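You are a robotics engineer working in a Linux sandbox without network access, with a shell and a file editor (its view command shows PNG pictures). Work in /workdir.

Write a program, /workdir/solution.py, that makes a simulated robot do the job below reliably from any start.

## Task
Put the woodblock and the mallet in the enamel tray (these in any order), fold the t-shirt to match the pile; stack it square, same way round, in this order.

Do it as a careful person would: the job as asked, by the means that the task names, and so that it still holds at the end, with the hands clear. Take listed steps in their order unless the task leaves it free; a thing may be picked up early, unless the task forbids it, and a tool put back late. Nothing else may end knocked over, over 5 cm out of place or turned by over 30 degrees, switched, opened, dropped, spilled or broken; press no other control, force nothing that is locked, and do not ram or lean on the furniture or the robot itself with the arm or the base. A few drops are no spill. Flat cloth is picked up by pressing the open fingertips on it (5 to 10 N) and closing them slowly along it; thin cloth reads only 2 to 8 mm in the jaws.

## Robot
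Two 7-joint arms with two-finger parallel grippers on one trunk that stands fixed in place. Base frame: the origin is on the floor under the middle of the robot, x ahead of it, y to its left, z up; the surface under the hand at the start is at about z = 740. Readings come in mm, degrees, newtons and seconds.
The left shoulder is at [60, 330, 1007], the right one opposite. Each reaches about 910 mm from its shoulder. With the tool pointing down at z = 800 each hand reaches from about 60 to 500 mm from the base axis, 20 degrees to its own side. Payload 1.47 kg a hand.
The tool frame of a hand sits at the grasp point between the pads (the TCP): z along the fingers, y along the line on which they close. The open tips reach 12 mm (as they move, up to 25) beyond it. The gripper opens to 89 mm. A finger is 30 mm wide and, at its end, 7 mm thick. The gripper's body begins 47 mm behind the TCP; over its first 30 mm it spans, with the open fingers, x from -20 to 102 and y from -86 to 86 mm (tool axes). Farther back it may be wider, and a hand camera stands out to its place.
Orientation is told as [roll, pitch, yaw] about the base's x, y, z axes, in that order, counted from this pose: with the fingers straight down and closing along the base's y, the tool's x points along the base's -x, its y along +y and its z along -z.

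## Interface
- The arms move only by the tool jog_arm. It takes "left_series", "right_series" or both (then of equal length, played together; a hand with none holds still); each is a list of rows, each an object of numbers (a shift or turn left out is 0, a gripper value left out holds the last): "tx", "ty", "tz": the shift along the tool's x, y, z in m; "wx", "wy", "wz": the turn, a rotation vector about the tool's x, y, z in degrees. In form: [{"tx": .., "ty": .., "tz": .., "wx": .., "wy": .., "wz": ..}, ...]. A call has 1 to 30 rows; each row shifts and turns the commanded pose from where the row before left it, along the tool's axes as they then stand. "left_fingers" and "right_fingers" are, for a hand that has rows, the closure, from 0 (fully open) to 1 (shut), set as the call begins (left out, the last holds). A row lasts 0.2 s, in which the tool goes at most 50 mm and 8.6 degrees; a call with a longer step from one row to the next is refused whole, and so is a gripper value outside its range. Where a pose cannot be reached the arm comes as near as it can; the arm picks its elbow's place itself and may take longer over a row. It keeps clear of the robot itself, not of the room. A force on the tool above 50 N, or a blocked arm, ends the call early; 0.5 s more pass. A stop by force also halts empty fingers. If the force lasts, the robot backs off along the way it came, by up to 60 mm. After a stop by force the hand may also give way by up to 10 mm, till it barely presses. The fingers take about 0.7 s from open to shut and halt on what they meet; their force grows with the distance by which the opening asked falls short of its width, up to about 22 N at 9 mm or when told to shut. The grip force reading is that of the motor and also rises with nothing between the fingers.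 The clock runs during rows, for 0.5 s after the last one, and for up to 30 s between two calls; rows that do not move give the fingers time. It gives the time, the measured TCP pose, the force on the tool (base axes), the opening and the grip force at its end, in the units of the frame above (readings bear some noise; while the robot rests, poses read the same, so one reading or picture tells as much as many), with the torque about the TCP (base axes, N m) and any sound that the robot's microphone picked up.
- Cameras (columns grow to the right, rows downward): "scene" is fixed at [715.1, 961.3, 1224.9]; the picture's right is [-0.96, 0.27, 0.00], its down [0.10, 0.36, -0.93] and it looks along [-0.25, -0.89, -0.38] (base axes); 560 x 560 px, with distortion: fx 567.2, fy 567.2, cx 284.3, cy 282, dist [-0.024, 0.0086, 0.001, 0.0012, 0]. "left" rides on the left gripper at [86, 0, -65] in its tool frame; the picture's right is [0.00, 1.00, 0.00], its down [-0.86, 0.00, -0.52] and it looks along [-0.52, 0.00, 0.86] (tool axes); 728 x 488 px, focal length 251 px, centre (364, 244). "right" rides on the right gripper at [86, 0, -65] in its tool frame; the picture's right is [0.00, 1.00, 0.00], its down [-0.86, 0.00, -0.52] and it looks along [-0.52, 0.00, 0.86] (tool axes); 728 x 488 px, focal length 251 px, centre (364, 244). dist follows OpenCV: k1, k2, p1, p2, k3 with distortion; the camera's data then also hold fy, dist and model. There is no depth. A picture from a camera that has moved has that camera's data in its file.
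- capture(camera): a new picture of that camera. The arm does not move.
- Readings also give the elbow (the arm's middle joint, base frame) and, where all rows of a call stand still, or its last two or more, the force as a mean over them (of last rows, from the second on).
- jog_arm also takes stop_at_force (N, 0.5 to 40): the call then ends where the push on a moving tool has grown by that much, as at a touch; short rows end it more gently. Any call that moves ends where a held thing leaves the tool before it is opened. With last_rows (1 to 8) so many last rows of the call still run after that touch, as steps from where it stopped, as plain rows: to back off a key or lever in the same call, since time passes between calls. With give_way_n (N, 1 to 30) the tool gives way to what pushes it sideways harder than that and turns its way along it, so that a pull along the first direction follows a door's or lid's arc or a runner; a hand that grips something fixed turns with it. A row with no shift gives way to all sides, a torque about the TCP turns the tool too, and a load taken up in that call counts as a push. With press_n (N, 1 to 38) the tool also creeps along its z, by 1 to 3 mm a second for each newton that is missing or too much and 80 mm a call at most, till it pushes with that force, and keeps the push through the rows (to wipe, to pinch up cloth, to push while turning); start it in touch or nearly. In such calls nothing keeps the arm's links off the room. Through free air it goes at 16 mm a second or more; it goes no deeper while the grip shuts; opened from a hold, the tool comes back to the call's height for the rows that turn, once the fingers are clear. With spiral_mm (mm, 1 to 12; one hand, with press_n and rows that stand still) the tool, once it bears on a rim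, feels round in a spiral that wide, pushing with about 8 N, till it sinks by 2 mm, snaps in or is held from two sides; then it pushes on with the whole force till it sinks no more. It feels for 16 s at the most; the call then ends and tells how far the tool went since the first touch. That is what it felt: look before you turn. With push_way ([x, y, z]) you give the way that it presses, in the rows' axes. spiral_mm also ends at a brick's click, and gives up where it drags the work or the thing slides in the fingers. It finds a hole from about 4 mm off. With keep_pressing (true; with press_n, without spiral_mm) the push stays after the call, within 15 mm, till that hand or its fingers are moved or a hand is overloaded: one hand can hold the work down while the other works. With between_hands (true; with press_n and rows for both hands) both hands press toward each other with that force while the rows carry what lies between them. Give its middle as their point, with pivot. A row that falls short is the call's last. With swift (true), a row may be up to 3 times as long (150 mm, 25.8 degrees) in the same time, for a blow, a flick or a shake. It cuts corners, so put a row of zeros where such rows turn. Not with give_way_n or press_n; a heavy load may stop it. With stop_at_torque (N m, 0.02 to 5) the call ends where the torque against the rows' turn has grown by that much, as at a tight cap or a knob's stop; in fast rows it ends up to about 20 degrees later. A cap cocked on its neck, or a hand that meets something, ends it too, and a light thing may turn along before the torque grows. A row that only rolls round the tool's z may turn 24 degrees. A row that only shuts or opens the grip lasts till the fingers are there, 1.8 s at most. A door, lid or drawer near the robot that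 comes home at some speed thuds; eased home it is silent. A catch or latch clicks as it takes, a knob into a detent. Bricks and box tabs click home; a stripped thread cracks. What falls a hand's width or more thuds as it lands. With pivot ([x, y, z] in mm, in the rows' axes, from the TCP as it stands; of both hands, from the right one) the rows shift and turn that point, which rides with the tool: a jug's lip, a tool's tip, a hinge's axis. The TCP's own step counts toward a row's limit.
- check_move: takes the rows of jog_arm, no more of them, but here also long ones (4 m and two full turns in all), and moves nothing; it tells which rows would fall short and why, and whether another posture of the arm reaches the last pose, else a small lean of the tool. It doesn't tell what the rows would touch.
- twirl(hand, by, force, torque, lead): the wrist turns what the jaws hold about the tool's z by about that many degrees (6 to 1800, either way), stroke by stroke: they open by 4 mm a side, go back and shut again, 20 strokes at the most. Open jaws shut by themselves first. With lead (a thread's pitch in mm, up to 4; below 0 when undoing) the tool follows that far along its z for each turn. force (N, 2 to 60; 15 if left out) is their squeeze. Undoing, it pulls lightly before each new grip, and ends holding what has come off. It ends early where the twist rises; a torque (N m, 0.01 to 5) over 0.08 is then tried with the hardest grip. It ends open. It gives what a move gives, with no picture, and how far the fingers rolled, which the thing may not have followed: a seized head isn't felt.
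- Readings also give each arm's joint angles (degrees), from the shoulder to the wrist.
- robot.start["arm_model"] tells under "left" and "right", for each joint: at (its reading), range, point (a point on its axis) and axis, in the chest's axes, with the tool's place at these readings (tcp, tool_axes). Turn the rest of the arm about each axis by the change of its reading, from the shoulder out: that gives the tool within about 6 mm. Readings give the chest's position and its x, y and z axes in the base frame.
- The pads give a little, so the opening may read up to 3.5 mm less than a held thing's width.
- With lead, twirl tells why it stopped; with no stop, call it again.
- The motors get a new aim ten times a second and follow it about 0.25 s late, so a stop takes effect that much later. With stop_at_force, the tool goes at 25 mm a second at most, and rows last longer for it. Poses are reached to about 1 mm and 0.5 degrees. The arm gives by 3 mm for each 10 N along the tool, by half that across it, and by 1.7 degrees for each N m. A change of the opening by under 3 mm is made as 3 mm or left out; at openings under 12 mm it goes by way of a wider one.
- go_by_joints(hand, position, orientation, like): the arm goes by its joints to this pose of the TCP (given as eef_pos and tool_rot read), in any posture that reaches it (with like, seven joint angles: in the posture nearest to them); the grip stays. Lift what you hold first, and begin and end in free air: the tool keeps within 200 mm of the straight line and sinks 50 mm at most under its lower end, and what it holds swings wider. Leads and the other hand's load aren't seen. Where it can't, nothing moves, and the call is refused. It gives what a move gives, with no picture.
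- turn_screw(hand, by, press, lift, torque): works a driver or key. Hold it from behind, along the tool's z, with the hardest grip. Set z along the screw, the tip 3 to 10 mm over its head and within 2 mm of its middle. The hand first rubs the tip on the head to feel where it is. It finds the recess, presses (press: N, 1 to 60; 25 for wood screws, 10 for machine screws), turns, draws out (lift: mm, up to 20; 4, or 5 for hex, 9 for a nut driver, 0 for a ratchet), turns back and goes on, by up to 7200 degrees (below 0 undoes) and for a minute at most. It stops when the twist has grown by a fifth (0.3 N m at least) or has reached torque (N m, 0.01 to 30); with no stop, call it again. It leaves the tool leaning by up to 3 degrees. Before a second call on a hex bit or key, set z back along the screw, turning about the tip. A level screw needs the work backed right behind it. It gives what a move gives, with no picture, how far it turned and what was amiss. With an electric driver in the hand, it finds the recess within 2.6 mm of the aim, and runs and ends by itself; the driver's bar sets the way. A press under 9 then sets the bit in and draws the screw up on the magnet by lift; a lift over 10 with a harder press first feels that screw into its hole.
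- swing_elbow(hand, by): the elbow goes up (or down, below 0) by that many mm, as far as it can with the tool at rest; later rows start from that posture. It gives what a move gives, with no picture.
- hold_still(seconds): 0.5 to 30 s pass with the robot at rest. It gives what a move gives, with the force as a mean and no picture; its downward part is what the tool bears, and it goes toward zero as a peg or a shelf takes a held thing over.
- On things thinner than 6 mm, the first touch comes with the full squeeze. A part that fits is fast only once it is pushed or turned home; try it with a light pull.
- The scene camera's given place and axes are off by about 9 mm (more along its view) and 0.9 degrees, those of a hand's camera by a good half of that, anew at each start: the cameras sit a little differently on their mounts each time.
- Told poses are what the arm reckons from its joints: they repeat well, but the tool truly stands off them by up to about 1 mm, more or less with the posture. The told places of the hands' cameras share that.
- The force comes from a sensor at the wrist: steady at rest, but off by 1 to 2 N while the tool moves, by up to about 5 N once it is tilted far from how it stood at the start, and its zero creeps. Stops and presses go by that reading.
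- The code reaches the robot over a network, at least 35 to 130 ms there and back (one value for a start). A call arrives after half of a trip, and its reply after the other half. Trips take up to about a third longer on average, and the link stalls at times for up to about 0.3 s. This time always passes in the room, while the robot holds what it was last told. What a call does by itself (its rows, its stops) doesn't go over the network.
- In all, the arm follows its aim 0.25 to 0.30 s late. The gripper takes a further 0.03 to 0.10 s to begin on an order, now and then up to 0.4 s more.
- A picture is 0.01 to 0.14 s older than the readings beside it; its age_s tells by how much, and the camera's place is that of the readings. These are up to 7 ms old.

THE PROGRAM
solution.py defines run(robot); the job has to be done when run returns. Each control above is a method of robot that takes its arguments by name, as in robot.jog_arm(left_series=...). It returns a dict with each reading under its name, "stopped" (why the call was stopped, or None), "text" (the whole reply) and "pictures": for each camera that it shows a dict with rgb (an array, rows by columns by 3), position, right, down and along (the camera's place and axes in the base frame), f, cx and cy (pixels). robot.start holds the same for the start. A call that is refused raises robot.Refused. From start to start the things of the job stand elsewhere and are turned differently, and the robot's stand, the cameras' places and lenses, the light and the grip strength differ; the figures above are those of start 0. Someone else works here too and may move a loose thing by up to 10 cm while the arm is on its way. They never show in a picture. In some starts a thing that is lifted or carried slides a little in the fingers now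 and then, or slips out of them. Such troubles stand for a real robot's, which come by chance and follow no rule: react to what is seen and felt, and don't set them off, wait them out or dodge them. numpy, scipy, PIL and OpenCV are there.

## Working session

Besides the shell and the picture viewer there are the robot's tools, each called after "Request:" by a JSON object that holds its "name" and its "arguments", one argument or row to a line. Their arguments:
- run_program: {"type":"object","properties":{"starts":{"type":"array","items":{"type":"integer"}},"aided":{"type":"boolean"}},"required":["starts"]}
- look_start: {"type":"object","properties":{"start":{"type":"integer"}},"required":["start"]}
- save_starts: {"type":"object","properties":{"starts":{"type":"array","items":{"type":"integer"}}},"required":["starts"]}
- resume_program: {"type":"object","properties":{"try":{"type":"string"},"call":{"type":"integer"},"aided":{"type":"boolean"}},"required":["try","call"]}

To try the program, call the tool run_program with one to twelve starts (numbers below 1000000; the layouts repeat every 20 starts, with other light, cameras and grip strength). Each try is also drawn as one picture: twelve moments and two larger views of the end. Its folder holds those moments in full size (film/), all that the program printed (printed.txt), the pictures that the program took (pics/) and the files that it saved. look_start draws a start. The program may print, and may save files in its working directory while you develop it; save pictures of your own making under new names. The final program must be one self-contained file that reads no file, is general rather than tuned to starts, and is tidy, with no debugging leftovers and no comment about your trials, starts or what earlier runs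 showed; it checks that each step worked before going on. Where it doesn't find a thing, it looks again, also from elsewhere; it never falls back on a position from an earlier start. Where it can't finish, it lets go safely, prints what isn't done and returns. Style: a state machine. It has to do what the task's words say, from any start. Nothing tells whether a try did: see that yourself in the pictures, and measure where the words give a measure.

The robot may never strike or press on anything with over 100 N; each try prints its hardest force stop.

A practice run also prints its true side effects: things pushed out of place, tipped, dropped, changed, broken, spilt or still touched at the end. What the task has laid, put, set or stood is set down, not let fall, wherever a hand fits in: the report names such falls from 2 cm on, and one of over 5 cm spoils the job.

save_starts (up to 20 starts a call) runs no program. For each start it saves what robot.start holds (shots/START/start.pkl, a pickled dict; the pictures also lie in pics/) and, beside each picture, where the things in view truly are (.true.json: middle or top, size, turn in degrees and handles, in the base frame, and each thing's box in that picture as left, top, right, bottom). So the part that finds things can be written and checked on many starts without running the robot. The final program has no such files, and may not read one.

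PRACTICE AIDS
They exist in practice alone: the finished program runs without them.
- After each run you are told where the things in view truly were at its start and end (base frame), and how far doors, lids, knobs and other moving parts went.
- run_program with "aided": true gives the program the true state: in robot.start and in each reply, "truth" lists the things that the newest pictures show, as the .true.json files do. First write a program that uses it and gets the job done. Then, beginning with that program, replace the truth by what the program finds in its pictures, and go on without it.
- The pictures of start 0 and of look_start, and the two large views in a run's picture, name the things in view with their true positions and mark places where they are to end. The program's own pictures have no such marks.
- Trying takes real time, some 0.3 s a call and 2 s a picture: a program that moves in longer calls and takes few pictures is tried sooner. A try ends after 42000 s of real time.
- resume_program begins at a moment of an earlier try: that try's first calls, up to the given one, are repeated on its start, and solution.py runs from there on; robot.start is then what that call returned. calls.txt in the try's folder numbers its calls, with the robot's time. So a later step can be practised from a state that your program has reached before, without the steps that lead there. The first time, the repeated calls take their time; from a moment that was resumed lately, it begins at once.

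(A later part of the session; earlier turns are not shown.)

Request:
{"name": "run_program", "arguments": {
  "starts": [20,21,23,24,25,26,27,28,29,30,31,32],
  "aided": true
}}

```text
start 20: the program ran to its end; ended at 186 s after 109 calls; force stops 0; side effects: none; picture: runs/007_start20/film.png
truly, at the start (base frame, mm): woodblock middle [381.0, 151.0, 765.0], turned -57.0 degrees; tray top [502.0, 377.0, 744.0], turned -100.0 degrees; mallet middle [620.0, 209.0, 760.0], turned -90.0 degrees; yellow t-shirt middle [538.0, -93.0, 771.0], its own corners (two of the hem, then the upper outer ends) [[615.0, -86.0, 741.0], [543.0, -96.0, 741.0], [487.0, 8.0, 741.0], [592.0, -168.0, 741.0]], the middle of its top edge [453.0, -69.0, 745.0], 21% lying open; enamel tray middle [502.0, 377.0, 752.0], turned -100.0 degrees; folded yellow t-shirt middle [540.0, -437.0, 771.0], turned -81.0 degrees; folded yellow t-shirt middle [552.0, -426.0, 750.0], turned -83.0 degrees
truly, at the end (base frame, mm): woodblock middle [381.0, 151.0, 765.0], turned -57.0 degrees; tray top [502.0, 377.0, 744.0], turned -100.0 degrees; mallet middle [620.0, 209.0, 760.0], turned -90.0 degrees; yellow t-shirt middle [538.0, -93.0, 771.0], its own corners (two of the hem, then the upper outer ends) [[615.0, -86.0, 741.0], [543.0, -96.0, 741.0], [487.0, 8.0, 741.0], [592.0, -168.0, 741.0]], the middle of its top edge [453.0, -69.0, 745.0], 21% lying open; folded yellow t-shirt middle [540.0, -437.0, 771.0], turned -81.0 degrees; folded yellow t-shirt middle [552.0, -426.0, 750.0], turned -83.0 degrees; enamel tray middle [502.0, 377.0, 752.0], turned -100.0 degrees; washing tub middle [867.0, -413.0, 782.0], turned -60.0 degrees

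start 21: the program ran to its end; ended at 167 s after 91 calls; force stops 0; side effects: none; picture: runs/007_start21/film.png
truly, at the start (base frame, mm): woodblock middle [318.0, 261.0, 765.0], turned -63.0 degrees; tray top [473.0, 467.0, 744.0], turned -68.0 degrees; mallet middle [529.0, 252.0, 760.0], turned 118.0 degrees; yellow t-shirt middle [488.0, 7.0, 771.0], its own corners (two of the hem, then the upper outer ends) [[565.0, 14.0, 741.0], [493.0, 4.0, 741.0], [437.0, 108.0, 741.0], [542.0, -68.0, 741.0]], the middle of its top edge [403.0, 31.0, 745.0], 21% lying open; folded yellow t-shirt middle [439.0, -394.0, 771.0], turned -97.0 degrees; folded yellow t-shirt middle [449.0, -398.0, 750.0], turned -99.0 degrees
truly, at the end (base frame, mm): woodblock middle [318.0, 261.0, 765.0], turned -63.0 degrees; tray top [473.0, 467.0, 744.0], turned -68.0 degrees; mallet middle [529.0, 252.0, 760.0], turned 118.0 degrees; yellow t-shirt middle [488.0, 7.0, 771.0], its own corners (two of the hem, then the upper outer ends) [[565.0, 14.0, 741.0], [493.0, 4.0, 741.0], [437.0, 108.0, 741.0], [542.0, -68.0, 741.0]], the middle of its top edge [403.0, 31.0, 745.0], 21% lying open; folded yellow t-shirt middle [439.0, -394.0, 771.0], turned -97.0 degrees; folded yellow t-shirt middle [449.0, -398.0, 750.0], turned -99.0 degrees; enamel tray middle [473.0, 467.0, 752.0], turned -68.0 degrees

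start 23: the program ran to its end; ended at 184 s after 109 calls; force stops 0; side effects: none; picture: runs/007_start23/film.png
truly, at the start (base frame, mm): woodblock middle [322.0, 293.0, 765.0], turned 92.0 degrees; tray top [477.0, 525.0, 744.0], turned -90.0 degrees; mallet middle [475.0, 303.0, 760.0], turned 133.0 degrees; yellow t-shirt middle [488.0, 57.0, 771.0], its own corners (two of the hem, then the upper outer ends) [[565.0, 64.0, 741.0], [493.0, 54.0, 741.0], [437.0, 158.0, 741.0], [542.0, -18.0, 741.0]], the middle of its top edge [403.0, 81.0, 745.0], 21% lying open; folded yellow t-shirt middle [463.0, -288.0, 771.0], turned -80.0 degrees; folded yellow t-shirt middle [474.0, -276.0, 750.0], turned -83.0 degrees; washing tub middle [791.0, -254.0, 782.0], turned -115.0 degrees; enamel tray middle [477.0, 525.0, 752.0], turned -90.0 degrees
truly, at the end (base frame, mm): woodblock middle [322.0, 293.0, 765.0], turned 92.0 degrees; tray top [477.0, 525.0, 744.0], turned -90.0 degrees; mallet middle [475.0, 303.0, 760.0], turned 133.0 degrees; yellow t-shirt middle [488.0, 57.0, 771.0], its own corners (two of the hem, then the upper outer ends) [[565.0, 64.0, 741.0], [493.0, 54.0, 741.0], [437.0, 158.0, 741.0], [542.0, -18.0, 741.0]], the middle of its top edge [403.0, 81.0, 745.0], 21% lying open; folded yellow t-shirt middle [463.0, -288.0, 771.0], turned -80.0 degrees; folded yellow t-shirt middle [474.0, -276.0, 750.0], turned -83.0 degrees; enamel tray middle [477.0, 525.0, 752.0], turned -90.0 degrees; washing tub middle [791.0, -254.0, 782.0], turned -115.0 degrees

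start 24: the program ran to its end; ended at 178 s after 90 calls; force stops 0; side effects: none; picture: runs/007_start24/film.png
truly, at the start (base frame, mm): woodblock middle [441.0, 156.0, 765.0], turned -122.0 degrees; tray top [479.0, 340.0, 744.0], turned -73.0 degrees; mallet middle [636.0, 159.0, 760.0], turned 67.0 degrees; yellow t-shirt middle [542.0, -67.0, 771.0], its own corners (two of the hem, then the upper outer ends) [[465.0, -74.0, 741.0], [537.0, -64.0, 741.0], [593.0, -168.0, 741.0], [488.0, 9.0, 741.0]], the middle of its top edge [627.0, -91.0, 745.0], 20% lying open; enamel tray middle [479.0, 340.0, 752.0], turned -73.0 degrees; folded yellow t-shirt middle [489.0, -463.0, 771.0], turned -94.0 degrees; folded yellow t-shirt middle [499.0, -463.0, 750.0], turned -96.0 degrees
truly, at the end (base frame, mm): woodblock middle [441.0, 156.0, 765.0], turned -122.0 degrees; tray top [479.0, 340.0, 744.0], turned -73.0 degrees; mallet middle [636.0, 159.0, 760.0], turned 67.0 degrees; yellow t-shirt middle [542.0, -67.0, 771.0], its own corners (two of the hem, then the upper outer ends) [[465.0, -74.0, 741.0], [537.0, -64.0, 741.0], [593.0, -168.0, 741.0], [488.0, 9.0, 741.0]], the middle of its top edge [627.0, -91.0, 745.0], 20% lying open; folded yellow t-shirt middle [489.0, -463.0, 771.0], turned -94.0 degrees; folded yellow t-shirt middle [499.0, -463.0, 750.0], turned -96.0 degrees; enamel tray middle [479.0, 340.0, 752.0], turned -73.0 degrees; washing tub middle [807.0, -396.0, 782.0], turned -81.0 degrees

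start 25: the program ran to its end; ended at 188 s after 108 calls; force stops 0; side effects: none; picture: runs/007_start25/film.png
truly, at the start (base frame, mm): woodblock middle [327.0, 236.0, 765.0], turned -157.0 degrees; tray top [365.0, 470.0, 744.0], turned -102.0 degrees; mallet middle [525.0, 239.0, 760.0], turned 74.0 degrees; yellow t-shirt middle [442.0, 33.0, 771.0], its own corners (two of the hem, then the upper outer ends) [[365.0, 26.0, 741.0], [437.0, 36.0, 741.0], [493.0, -68.0, 741.0], [388.0, 108.0, 741.0]], the middle of its top edge [527.0, 9.0, 745.0], 20% lying open; folded yellow t-shirt middle [364.0, -358.0, 771.0], turned -87.0 degrees; folded yellow t-shirt middle [375.0, -353.0, 750.0], turned -90.0 degrees; enamel tray middle [365.0, 470.0, 752.0], turned -102.0 degrees; washing tub middle [674.0, -334.0, 782.0], turned -93.0 degrees
truly, at the end (base frame, mm): woodblock middle [327.0, 236.0, 765.0], turned -157.0 degrees; tray top [365.0, 470.0, 744.0], turned -102.0 degrees; mallet middle [525.0, 239.0, 760.0], turned 74.0 degrees; yellow t-shirt middle [442.0, 33.0, 771.0], its own corners (two of the hem, then the upper outer ends) [[365.0, 26.0, 741.0], [437.0, 36.0, 741.0], [493.0, -68.0, 741.0], [388.0, 108.0, 741.0]], the middle of its top edge [527.0, 9.0, 745.0], 20% lying open; folded yellow t-shirt middle [364.0, -358.0, 771.0], turned -87.0 degrees; folded yellow t-shirt middle [375.0, -353.0, 750.0], turned -90.0 degrees; enamel tray middle [365.0, 470.0, 752.0], turned -102.0 degrees; washing tub middle [674.0, -334.0, 782.0], turned -93.0 degrees

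start 26: the program ran to its end; ended at 167 s after 91 calls; force stops 0; side effects: none; picture: runs/007_start26/film.png
truly, at the start (base frame, mm): woodblock middle [328.0, 285.0, 765.0], turned -99.0 degrees; tray top [376.0, 508.0, 744.0], turned -83.0 degrees; mallet middle [545.0, 320.0, 760.0], turned -128.0 degrees; yellow t-shirt middle [438.0, 57.0, 771.0], its own corners (two of the hem, then the upper outer ends) [[515.0, 64.0, 741.0], [443.0, 54.0, 741.0], [387.0, 158.0, 741.0], [492.0, -18.0, 741.0]], the middle of its top edge [353.0, 81.0, 745.0], 21% lying open; folded yellow t-shirt middle [400.0, -361.0, 771.0], turned -91.0 degrees; folded yellow t-shirt middle [410.0, -359.0, 750.0], turned -93.0 degrees; enamel tray middle [376.0, 508.0, 752.0], turned -83.0 degrees
truly, at the end (base frame, mm): woodblock middle [328.0, 285.0, 765.0], turned -99.0 degrees; tray top [376.0, 508.0, 744.0], turned -83.0 degrees; mallet middle [545.0, 320.0, 760.0], turned -128.0 degrees; yellow t-shirt middle [438.0, 57.0, 771.0], its own corners (two of the hem, then the upper outer ends) [[515.0, 64.0, 741.0], [443.0, 54.0, 741.0], [387.0, 158.0, 741.0], [492.0, -18.0, 741.0]], the middle of its top edge [353.0, 81.0, 745.0], 21% lying open; folded yellow t-shirt middle [400.0, -361.0, 771.0], turned -91.0 degrees; folded yellow t-shirt middle [410.0, -359.0, 750.0], turned -93.0 degrees; enamel tray middle [376.0, 508.0, 752.0], turned -83.0 degrees

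start 27: the program ran to its end; ended at 179 s after 109 calls; force stops 0; side effects: none; picture: runs/007_start27/film.png
truly, at the start (base frame, mm): woodblock middle [339.0, 265.0, 765.0], turned -19.0 degrees; tray top [425.0, 469.0, 744.0], turned -107.0 degrees; mallet middle [466.0, 239.0, 760.0], turned 30.0 degrees; yellow t-shirt middle [438.0, 7.0, 771.0], its own corners (two of the hem, then the upper outer ends) [[515.0, 14.0, 741.0], [443.0, 4.0, 741.0], [387.0, 108.0, 741.0], [492.0, -68.0, 741.0]], the middle of its top edge [353.0, 31.0, 745.0], 21% lying open; folded yellow t-shirt middle [456.0, -321.0, 771.0], turned -90.0 degrees; folded yellow t-shirt middle [466.0, -318.0, 750.0], turned -92.0 degrees; enamel tray middle [425.0, 469.0, 752.0], turned -107.0 degrees
truly, at the end (base frame, mm): woodblock middle [339.0, 265.0, 765.0], turned -19.0 degrees; tray top [425.0, 469.0, 744.0], turned -107.0 degrees; mallet middle [466.0, 239.0, 760.0], turned 30.0 degrees; yellow t-shirt middle [438.0, 7.0, 771.0], its own corners (two of the hem, then the upper outer ends) [[515.0, 14.0, 741.0], [443.0, 4.0, 741.0], [387.0, 108.0, 741.0], [492.0, -68.0, 741.0]], the middle of its top edge [353.0, 31.0, 745.0], 21% lying open; folded yellow t-shirt middle [456.0, -321.0, 771.0], turned -90.0 degrees; folded yellow t-shirt middle [466.0, -318.0, 750.0], turned -92.0 degrees; enamel tray middle [425.0, 469.0, 752.0], turned -107.0 degrees; washing tub middle [741.0, -299.0, 782.0], turned -94.0 degrees
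truly, parts that move: brown carton left bottom flap turns from 90 (shut) to 0 (open) degrees: 0 at the start, 0 to 0 on the way, 0 at the end; brown carton front bottom flap turns from 90 (shut) to 0 (open) degrees: 0 at the start, 0 to 0 on the way, 0 at the end; brown carton left wall turns from 90 (shut) to 0 (open) degrees: 2 at the start, 2 to 2 on the way, 2 at the end; brown carton back bottom flap turns from 90 (shut) to 0 (open) degrees: 0 at the start, 0 to 0 on the way, 0 at the end

start 28: the program ran to its end; ended at 198 s after 108 calls; force stops 0; side effects: none; picture: runs/007_start28/film.png
truly, at the start (base frame, mm): woodblock middle [301.0, 141.0, 765.0], turned 91.0 degrees; tray top [420.0, 337.0, 744.0], turned -92.0 degrees; mallet middle [512.0, 154.0, 760.0], turned 127.0 degrees; yellow t-shirt middle [442.0, -67.0, 771.0], its own corners (two of the hem, then the upper outer ends) [[365.0, -74.0, 741.0], [437.0, -64.0, 741.0], [493.0, -168.0, 741.0], [388.0, 9.0, 741.0]], the middle of its top edge [527.0, -91.0, 745.0], 20% lying open; folded yellow t-shirt middle [393.0, -419.0, 771.0], turned -84.0 degrees; folded yellow t-shirt middle [405.0, -411.0, 750.0], turned -87.0 degrees; enamel tray middle [420.0, 337.0, 752.0], turned -92.0 degrees
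truly, at the end (base frame, mm): woodblock middle [301.0, 141.0, 765.0], turned 91.0 degrees; tray top [420.0, 337.0, 744.0], turned -92.0 degrees; mallet middle [512.0, 154.0, 760.0], turned 127.0 degrees; yellow t-shirt middle [442.0, -67.0, 771.0], its own corners (two of the hem, then the upper outer ends) [[365.0, -74.0, 741.0], [437.0, -64.0, 741.0], [493.0, -168.0, 741.0], [388.0, 9.0, 741.0]], the middle of its top edge [527.0, -91.0, 745.0], 20% lying open; folded yellow t-shirt middle [393.0, -419.0, 771.0], turned -84.0 degrees; folded yellow t-shirt middle [405.0, -411.0, 750.0], turned -87.0 degrees; enamel tray middle [420.0, 337.0, 752.0], turned -92.0 degrees; washing tub middle [722.0, -396.0, 782.0], turned -70.0 degrees

start 29: the program ran to its end; ended at 189 s after 109 calls; force stops 0; side effects: none; picture: runs/007_start29/film.png
truly, at the start (base frame, mm): woodblock middle [404.0, 242.0, 765.0], turned -31.0 degrees; tray top [482.0, 417.0, 744.0], turned -104.0 degrees; mallet middle [573.0, 207.0, 760.0], turned -58.0 degrees; yellow t-shirt middle [538.0, -43.0, 771.0], its own corners (two of the hem, then the upper outer ends) [[615.0, -36.0, 741.0], [543.0, -46.0, 741.0], [487.0, 58.0, 741.0], [592.0, -118.0, 741.0]], the middle of its top edge [453.0, -19.0, 745.0], 21% lying open; enamel tray middle [482.0, 417.0, 752.0], turned -104.0 degrees; folded yellow t-shirt middle [470.0, -435.0, 771.0], turned -89.0 degrees
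truly, at the end (base frame, mm): woodblock middle [404.0, 242.0, 765.0], turned -31.0 degrees; tray top [482.0, 417.0, 744.0], turned -104.0 degrees; mallet middle [573.0, 207.0, 760.0], turned -58.0 degrees; yellow t-shirt middle [538.0, -43.0, 771.0], its own corners (two of the hem, then the upper outer ends) [[615.0, -36.0, 741.0], [543.0, -46.0, 741.0], [487.0, 58.0, 741.0], [592.0, -118.0, 741.0]], the middle of its top edge [453.0, -19.0, 745.0], 21% lying open; folded yellow t-shirt middle [470.0, -435.0, 771.0], turned -89.0 degrees; folded yellow t-shirt middle [480.0, -431.0, 750.0], turned -91.0 degrees; enamel tray middle [482.0, 417.0, 752.0], turned -104.0 degrees; washing tub middle [825.0, -345.0, 782.0], turned -98.0 degrees

start 30: the program ran to its end; ended at 190 s after 108 calls; force stops 0; side effects: none; picture: runs/007_start30/film.png
truly, at the start (base frame, mm): woodblock middle [347.0, 340.0, 765.0], turned 14.0 degrees; tray top [415.0, 513.0, 744.0], turned -96.0 degrees; mallet middle [578.0, 265.0, 760.0], turned -46.0 degrees; yellow t-shirt middle [492.0, 83.0, 771.0], its own corners (two of the hem, then the upper outer ends) [[415.0, 76.0, 741.0], [487.0, 86.0, 741.0], [543.0, -18.0, 741.0], [438.0, 159.0, 741.0]], the middle of its top edge [577.0, 59.0, 745.0], 20% lying open; folded yellow t-shirt middle [438.0, -318.0, 771.0], turned -69.0 degrees; folded yellow t-shirt middle [447.0, -309.0, 750.0], turned -72.0 degrees; enamel tray middle [415.0, 513.0, 752.0], turned -96.0 degrees
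truly, at the end (base frame, mm): woodblock middle [347.0, 340.0, 765.0], turned 14.0 degrees; tray top [415.0, 513.0, 744.0], turned -96.0 degrees; mallet middle [578.0, 265.0, 760.0], turned -46.0 degrees; yellow t-shirt middle [492.0, 83.0, 771.0], its own corners (two of the hem, then the upper outer ends) [[415.0, 76.0, 741.0], [487.0, 86.0, 741.0], [543.0, -18.0, 741.0], [438.0, 159.0, 741.0]], the middle of its top edge [577.0, 59.0, 745.0], 20% lying open; folded yellow t-shirt middle [438.0, -318.0, 771.0], turned -69.0 degrees; folded yellow t-shirt middle [447.0, -309.0, 750.0], turned -72.0 degrees; enamel tray middle [415.0, 513.0, 752.0], turned -96.0 degrees

start 31: the program ran to its end; ended at 170 s after 109 calls; force stops 0; side effects: none; picture: runs/007_start31/film.png
truly, at the start (base frame, mm): woodblock middle [283.0, 291.0, 765.0], turned 140.0 degrees; tray top [459.0, 484.0, 744.0], turned -93.0 degrees; mallet middle [419.0, 262.0, 760.0], turned -37.0 degrees; yellow t-shirt middle [438.0, 57.0, 771.0], its own corners (two of the hem, then the upper outer ends) [[515.0, 64.0, 741.0], [443.0, 54.0, 741.0], [387.0, 158.0, 741.0], [492.0, -18.0, 741.0]], the middle of its top edge [353.0, 81.0, 745.0], 21% lying open; folded yellow t-shirt middle [397.0, -268.0, 771.0], turned -92.0 degrees; folded yellow t-shirt middle [407.0, -267.0, 750.0], turned -95.0 degrees; enamel tray middle [459.0, 484.0, 752.0], turned -93.0 degrees
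truly, at the end (base frame, mm): woodblock middle [283.0, 291.0, 765.0], turned 140.0 degrees; tray top [459.0, 484.0, 744.0], turned -93.0 degrees; mallet middle [419.0, 262.0, 760.0], turned -37.0 degrees; yellow t-shirt middle [438.0, 57.0, 771.0], its own corners (two of the hem, then the upper outer ends) [[515.0, 64.0, 741.0], [443.0, 54.0, 741.0], [387.0, 158.0, 741.0], [492.0, -18.0, 741.0]], the middle of its top edge [353.0, 81.0, 745.0], 21% lying open; folded yellow t-shirt middle [397.0, -268.0, 771.0], turned -92.0 degrees; folded yellow t-shirt middle [407.0, -267.0, 750.0], turned -95.0 degrees; enamel tray middle [459.0, 484.0, 752.0], turned -93.0 degrees; washing tub middle [706.0, -275.0, 782.0], turned -100.0 degrees

start 32: the program ran to its end; ended at 153 s after 91 calls; force stops 0; side effects: none; picture: runs/007_start32/film.png
truly, at the start (base frame, mm): woodblock middle [403.0, 308.0, 765.0], turned -31.0 degrees; tray top [443.0, 528.0, 744.0], turned -89.0 degrees; mallet middle [623.0, 343.0, 760.0], turned 107.0 degrees; yellow t-shirt middle [488.0, 57.0, 771.0], its own corners (two of the hem, then the upper outer ends) [[565.0, 64.0, 741.0], [493.0, 54.0, 741.0], [437.0, 158.0, 741.0], [542.0, -18.0, 741.0]], the middle of its top edge [403.0, 81.0, 745.0], 21% lying open; folded yellow t-shirt middle [430.0, -260.0, 771.0], turned -85.0 degrees; folded yellow t-shirt middle [442.0, -252.0, 750.0], turned -87.0 degrees
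truly, at the end (base frame, mm): woodblock middle [403.0, 308.0, 765.0], turned -31.0 degrees; tray top [443.0, 528.0, 744.0], turned -89.0 degrees; mallet middle [623.0, 343.0, 760.0], turned 107.0 degrees; yellow t-shirt middle [488.0, 57.0, 771.0], its own corners (two of the hem, then the upper outer ends) [[565.0, 64.0, 741.0], [493.0, 54.0, 741.0], [437.0, 158.0, 741.0], [542.0, -18.0, 741.0]], the middle of its top edge [403.0, 81.0, 745.0], 21% lying open; folded yellow t-shirt middle [430.0, -260.0, 771.0], turned -85.0 degrees; folded yellow t-shirt middle [442.0, -252.0, 750.0], turned -87.0 degrees; enamel tray middle [443.0, 528.0, 752.0], turned -89.0 degrees
```

```bash
cd /workdir; ls runs | tail -30; for d in runs/007_start*; do echo "== $d"; grep -E "CHECK|SHORT|STOP|REFUSED|LEANT|MISHAP|like|error" $d/dev.log | cut -c1-220 | head -12; done
```

```text
004_start5
004_start6
004_start8
004_start9
005_start20
005_start21
005_start23
005_start24
005_start25
005_start26
005_start27
005_start28
005_start29
005_start30
005_start31
005_start32
006_start26
006_start31
007_start20
007_start21
007_start23
007_start24
007_start25
007_start26
007_start27
007_start28
007_start29
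007_start30
007_start31
007_start32
== runs/007_start20
   error {'left': [-4.8, 5.4, -6.9], 'right': [-4.9, 2.8, 0.0]} edge 304.0 heap [540. -99.]
      like left [40, 0, 0, 98, -12, 70, 43] off [-9, 0, 9, 0, 0, 0, 0]
      like left [40, 0, 0, 98, -12, 70, 43] off [-5, 0, 5, 0, 0, 0, 0]
      like left [40, 0, 0, 98, -12, 70, 43] off [-7, 0, 7, 0, 0, 0, 0]
      like left [40, 0, 0, 98, -12, 70, 43] off [-7, 0, 7, 0, 0, 0, 0]
== runs/007_start21
      like left [10, 9, 0, 89, 7, 98, -155] off [5, 0, -6, 0, 1, 0, -1]
   error {'left': [3.4, 1.2, -3.0], 'right': [-3.2, 4.3, 0.0]} edge 254.0 heap [487.  12.]
      like left [54, -12, 0, 146, 0, 21, 1] off [-4, 0, 5, 0, 2, 0, -1]
== runs/007_start23
   error {'left': [0.8, 2.9, -4.3], 'right': [-2.1, -3.7, 0.0]} edge 258.0 heap [483.  59.]
      like right [40, 1, 0, 121, 0, 58, 82] off [-9, 0, 9, 0, 0, 0, 0]
== runs/007_start24
   error {'left': [3.3, -3.0, 4.7], 'right': [-9.6, 8.8, 0.0]} edge 304.0 heap [546. -79.]
== runs/007_start25
   error {'left': [3.4, -3.0, 6.3], 'right': [-4.5, 5.0, 0.0]} edge 202.0 heap [452.  38.]
== runs/007_start26
   error {'left': [0.4, -6.3, -3.0], 'right': [1.4, 2.5, -18.7]} edge 204.0 heap [433.  69.]
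      like right [38, -1, 0, 124, 0, 57, 80] off [-6, 0, 6, 0, 0, 0, 0]
== runs/007_start27
   error {'left': [-7.2, 4.0, -6.9], 'right': [0.0, 0.0, 0.0]} edge 208.0 heap [439.  11.]
      like right [8, 8, 15, 114, 6, 55, 19] off [-5, 0, 5, 0, -1, 0, 1]
== runs/007_start28
   error {'left': [3.3, -7.1, -2.4], 'right': [1.6, 5.6, 0.0]} edge 202.0 heap [443. -79.]
      like left [58, 0, 0, 96, -15, 75, 61] off [-9, 0, 9, 0, 0, 0, 0]
      like right [12, 3, 0, 120, 9, 56, 7] off [-6, 0, 6, 0, 0, 0, 0]
      like left [43, 1, 0, 96, -12, 71, 46] off [-7, 0, 7, 0, 0, 0, 0]
      like left [46, -3, 0, 100, -13, 71, 49] off [-16, 0, 16, 0, 1, 0, -1]
      like left [46, -3, 0, 100, -13, 71, 49] off [-5, 0, 5, 0, 0, 0, 0]
      like left [46, -3, 0, 100, -13, 71, 49] off [-5, 0, 4, 0, 0, 0, 0]
== runs/007_start29
   error {'left': [-2.8, 4.9, -12.5], 'right': [-2.9, -0.8, 0.0]} edge 304.0 heap [537. -43.]
      like left [28, -2, 0, 126, 9, 53, 22] off [6, 0, -6, 0, 0, 0, 0]
      like left [37, -5, 0, 103, -11, 69, 40] off [-7, 0, 6, 0, 1, 0, -1]
      like left [37, -5, 0, 103, -11, 69, 40] off [-6, 0, 6, 0, 1, 0, -1]
      like left [37, -5, 0, 103, -11, 69, 40] off [-4, 0, 4, 0, 1, 0, 0]
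      like left [37, -5, 0, 103, -11, 69, 40] off [-4, 0, 4, 0, 1, 0, 0]
== runs/007_start30
   error {'left': [2.5, 1.4, 1.3], 'right': [-0.3, 5.1, 0.0]} edge 252.0 heap [507.  94.]
== runs/007_start31
   error {'left': [1.0, -0.3, -4.3], 'right': [-3.1, -3.9, 0.0]} edge 208.0 heap [431.  60.]
      like right [41, 3, 0, 119, 0, 58, 83] off [-12, 0, 13, 0, -1, 0, 1]
== runs/007_start32
   error {'left': [-1.4, 2.4, -6.2], 'right': [-0.1, 4.1, 0.0]} edge 252.0 heap [485.  67.]
```

```bash
cd /workdir; cat dev/build.sh; wc -l dev/*.py; cat dev/motion.py
```

```text
cd /workdir; cat dev/devlog.py dev/motion.py dev/vision.py dev/job.py > solution.py
    18 dev/chroma.py
    30 dev/devlog.py
    17 dev/devtools.py
    52 dev/dry.py
    42 dev/e1.py
    41 dev/e2.py
   188 dev/e3.py
   520 dev/job.py
    41 dev/k1.py
    21 dev/kin.py
    14 dev/lab.py
   119 dev/lib0.py
    40 dev/mock.py
   112 dev/mock2.py
   114 dev/mock3.py
   251 dev/motion.py
    17 dev/mounts.py
    26 dev/seq.py
    15 dev/show4.py
    17 dev/t1.py
    27 dev/t2.py
    12 dev/t3.py
   239 dev/vision.py
    26 dev/viz.py
  1999 total
import numpy as np
import cv2
from scipy.spatial.transform import Rotation

HANDS = ("left", "right")
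SIDE = {"left": 1.0, "right": -1.0}
SHOULDER = {hand: np.array([60.0, 330.0 * SIDE[hand], 1007.0]) for hand in HANDS}
CAMERA = np.array([86.0, 0.0, -65.0])
TABLE = 740.0
TIP = 25.0
GIVE = 0.45
WRIST_REACH = (200.0, 618.0)
DOWN = np.diag([-1.0, 1.0, -1.0])


def unit(v):
    return np.asarray(v, float) / max(np.linalg.norm(v), 1e-9)


def heading(v):
    return float(np.degrees(np.arctan2(v[1], v[0])))


def towards(angle):
    return np.array([np.cos(np.radians(angle)), np.sin(np.radians(angle))])


def across(v):
    return np.array([-v[1], v[0]], float)


def near_angle(angle, to, period=360.0):
    return to + (angle - to + period / 2) % period - period / 2


def turned_by(axis, angle):
    return cv2.Rodrigues(unit(axis) * np.radians(angle))[0]


def pose(xy, z, yaw, lean=(0.0, 0.0)):
    """Place of the shut fingertips, turn about the vertical, and the way the fingers lean (degrees)."""
    return np.array([xy[0], xy[1], z, yaw, lean[0], lean[1]], float)


def shifted(p, xy=(0.0, 0.0), z=0.0):
    return p + np.array([xy[0], xy[1], z, 0, 0, 0])


def tool_frame(p):
    axes = turned_by((p[5], -p[4], 0), np.hypot(p[4], p[5])) @ turned_by((0, 0, 1), p[3]) @ DOWN
    return p[:3] - TIP * axes[:, 2], axes


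def wrist_distance(hand, p):
    down = tool_frame(p)[1][:, 2]
    flange = p[:3] - 272 * down - SHOULDER[hand]
    forearm = unit(flange) + (0, 0, -0.5)
    return np.linalg.norm(flange - 76 * unit(forearm - down * (down @ forearm)))


def within_reach(hand, p):
    """The pose with its fingers leaning from or to the shoulder as much as the arm needs to get there."""
    way = unit(p[:2] - SHOULDER[hand][:2])
    for _ in range(60):
        lean, distance = p[4:] @ way, wrist_distance(hand, p)
        if distance > WRIST_REACH[1] + max(0, lean - 30) and lean < 52:
            p = pose(p, p[2], p[3], p[4:] + way)
        elif distance < WRIST_REACH[0] and lean > -25:
            p = pose(p, p[2], p[3], p[4:] - way)
        else:
            break
    return p


def overhang(p, width):
    """How far the lowest corner of fingers this far open lies under the place of the pose."""
    tilt = np.abs(tool_frame(p)[1][2])
    drawn_back = 55 - np.sqrt(55 ** 2 - max(0, width / 2 - 8) ** 2)
    return tilt[0] * 15 + tilt[1] * (width / 2 + 5) - tilt[2] * drawn_back


def viewing(eye, yaw):
    """The pose that puts a hand's camera at `eye`, looking nearly straight down."""
    p = pose((0, 0), 0, yaw, -17 * towards(yaw))
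    place, axes = tool_frame(p)
    p[:3] = np.asarray(eye) - place - axes @ CAMERA
    return p


def pair(middle, half, z, yaw, lean=(0.0, 0.0), angle=90.0):
    """Mirrored poses on a line at `angle`; `lean` tilts the left and the right wrist outward."""
    way = towards(angle)
    return {h: pose(middle + SIDE[h] * half * way, z, angle - 90 + SIDE[h] * yaw, -SIDE[h] * tilt * way)
            for h, tilt in zip(HANDS, lean)}


def chain(stops):
    stops = list(stops)
    return {h: [stop[h] for stop in stops] for h in stops[0]}


class Linkage:
    """The joints of one arm, to foresee which posture keeps it within its limits and off the wall."""

    def __init__(self, hand, model):
        self.hand = hand
        self.at, self.points, self.hinges, self.tcp = (np.array(model[k], float) for k in ("at", "point", "axis", "tcp"))
        self.axes, self.range = np.array(model["tool_axes"]).T, np.array(model["range"]).T

    def placed(self, joints):
        """The tool's place and axes, and the joints' places and axes."""
        turn, shift, points, hinges = np.eye(3), np.array([0.0, 0.0, SHOULDER[self.hand][2]]), [], []
        for point, hinge, angle in zip(self.points, self.hinges, joints - self.at):
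            points.append(turn @ point + shift)
            hinges.append(turn @ hinge)
            step = turned_by(hinges[-1], angle)
            turn, shift = step @ turn, step @ (shift - points[-1]) + points[-1]
        return turn @ self.tcp + shift, turn @ self.axes, np.array(points), np.array(hinges)

    def moved(self, joints, p, rounds=1, free=1.0):
        """The joint angles that bring the tool to a pose with the least change of the free ones."""
        place, axes = tool_frame(p)
        for _ in range(rounds):
            tcp, tool_axes, points, hinges = self.placed(joints)
            rates = np.vstack([np.cross(hinges, tcp - points).T / 1000, hinges.T]) * free
            miss = np.r_[(place - tcp) / 1000, cv2.Rodrigues(axes @ tool_axes.T)[0].ravel()]
            change = np.degrees(rates.T @ np.linalg.solve(rates @ rates.T + 1e-5 * np.eye(6), miss))
            joints = joints + change / max(1, np.abs(change).max() / 25)
        return joints

    def strain(self, joints, wall):
        points, hinges = self.placed(joints)[2:]
        forearm = points[3] + 90 * SIDE[self.hand] * np.sign(self.hinges[3][1]) * hinges[3]
        spare = np.minimum(joints - self.range[0], self.range[1] - joints).min()
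        return max(0, wall + 110 - forearm[1]) + 3 * max(0, 12 - spare)

    def posture(self, now, path, wall):
        """The best joint angles at the start of a path, coming from those of `now`."""
        place, axes = tool_frame(path[0])
        bearing = heading(place[:2] - 200 * axes[:2, 2] - SHOULDER[self.hand][:2])
        roll = SIDE[self.hand] * (path[0][3] - bearing) - 180
        best = (np.inf, None)
        for twist in (0, 15, -15, 30, -30, 45, -45, 65, -65):
            if best[0] < abs(twist) / 5:
                break
            guess = np.array([-SIDE[self.hand] * bearing - twist, 10, twist, 110, 0, 80, roll])
            ways = [self.moved(guess, path[0], 12, np.arange(7) != 2)]
            for p in path[1:]:
                ways.append(self.moved(ways[-1], p))
            ways += [now + share * (ways[0] - now) for share in (0.3, 0.5, 0.7)]
            miss = np.linalg.norm(self.placed(ways[0])[0] - place)
            best = min(best, (max(self.strain(q, wall) for q in ways) + abs(twist) / 5 + miss, ways[0]), key=lambda b: b[0])
        return best[1]


class Arms:
    """Moves the hands through poses given in the base frame."""

    def __init__(self, robot):
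        self.robot = robot
        self.last = robot.start
        self.linkage = {h: Linkage(h, robot.start["arm_model"][h]) for h in HANDS}
        self.wall = -515.0
        self.aim = {h: self.measured(h, 0.0) for h in HANDS}

    def measured(self, hand, yaw_near=None):
        axes = Rotation.from_euler("xyz", self.last[hand + "_tool_rot"], degrees=True).as_matrix() @ DOWN
        z = axes[:, 2]
        tilt = np.degrees(np.arccos(np.clip(-z[2], -1, 1)))
        upright = turned_by((-z[1], z[0], 0), tilt) @ axes
        yaw = near_angle(heading(-upright[:2, 0]), self.aim[hand][3] if yaw_near is None else yaw_near)
        tip = np.array(self.last[hand + "_eef_pos"]) + TIP * z
        return pose(tip, tip[2], yaw, unit(z[:2]) * tilt)

    def force(self, hand):
        return np.array(self.last[hand + "_wrist_force"], float)

    def width(self, hand):
        return self.last[hand + "_grip_width"]

    def raised(self, hand, by):
        return shifted(self.aim[hand], z=by)

    def arrived(self, hand, goal, crept=False):
        """Notes where a call has left the hand; true if that is at its goal."""
        stopped = bool(self.last["stopped"])
        seen = self.measured(hand, self.aim[hand][3] if stopped else goal[3])
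        seen[:3] -= GIVE * self.force(hand)
        short = np.linalg.norm(seen[:3] - goal[:3]) > 6 or np.abs(seen[3:] - goal[3:]).max() > 4
        self.aim[hand] = seen if stopped or short or crept else goal
        if short or stopped: log("   SHORT" if not stopped else "   STOP", hand, np.round(goal).astype(int), np.round(seen).astype(int), self.last["stopped"], self.last["text"].split("stops so far")[-1][:300])  #DEV
        return not stopped and (crept or not short)

    @staticmethod
    def steps(at, ways, step):
        """Cuts the ways into rows that the robot accepts; all hands pass their waypoints together."""
        out = {h: [] for h in ways}
        for stops in zip(*ways.values()):
            to = {h: within_reach(h, p) for h, p in zip(ways, stops)}
            count = 1
            for h in ways:
                d = to[h] - at[h]
                shift = np.linalg.norm(d[:3]) + TIP * np.radians(np.linalg.norm(d[4:]))
                count = max(count, int(np.ceil(shift / step)), int(np.ceil(np.linalg.norm(d[3:]) / 7.4)))
            for h in ways:
                out[h] += [at[h] + (to[h] - at[h]) * i / count for i in range(1, count + 1)]
            at = to
        return out

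    def rows(self, hand, poses):
        place, axes = tool_frame(self.aim[hand])
        out = []
        for p in poses:
            to, to_axes = tool_frame(p)
            shift = axes.T @ (to - place) / 1000
            spin = Rotation.from_matrix(axes.T @ to_axes).as_rotvec(degrees=True)
            out.append(dict(zip(("tx", "ty", "tz", "wx", "wy", "wz"), map(float, (*shift, *spin)))))
            place, axes = to, to_axes
        return out

    def go(self, ways, widths=None, step=48.0, **options):
        """Follows the waypoints of one or both hands. True if nothing stopped them and all arrived."""
        path = self.steps(self.aim, {h: np.atleast_2d(w) for h, w in ways.items()}, step)
        for first in range(0, max(map(len, path.values())), 30):
            part = {h: p[first:first + 30] for h, p in path.items()}
            call = {h + "_series": self.rows(h, p) for h, p in part.items()}
            call.update({h + "_fingers": float(np.clip(1 - w / 89, 0, 1)) for h, w in (widths or {}).items()})
            self.last = self.robot.jog_arm(**call, **options)
            if not all([self.arrived(h, p[-1], "press_n" in options) for h, p in part.items()]):
                return False
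        return True

    def fingers(self, widths):
        return self.go({h: self.aim[h] for h in widths}, widths)

    def travel(self, hand, p, then=()):
        """Takes a hand through free air to a new pose, in a posture that suits the way it `then` goes."""
        p = within_reach(hand, p)
        if np.abs(p - self.aim[hand]).max() < 1:
            return True
        place, axes = tool_frame(p)
        turn = Rotation.from_matrix(axes @ DOWN).as_euler("xyz", degrees=True)
        path = [p] + self.steps({hand: p}, {hand: then}, 48)[hand]
        joints = self.linkage[hand].posture(np.array(self.last[hand + "_joint angles"]), path, self.wall)
        try:
            self.last = self.robot.go_by_joints(hand=hand, position=place.tolist(), orientation=turn.tolist(), like=joints.tolist())
            log("      like", hand, np.round(joints).astype(int).tolist(), "off", np.round(self.last[hand + "_joint angles"] - joints).astype(int).tolist()) if np.abs(self.last[hand + "_joint angles"] - joints).max() > 4 else 0  #DEV
        except self.robot.Refused as refusal:
            log("   REFUSED", hand, np.round(self.aim[hand]).astype(int), np.round(p).astype(int), refusal)  #DEV
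            return self.go({hand: p})
        return self.arrived(hand, p)
```

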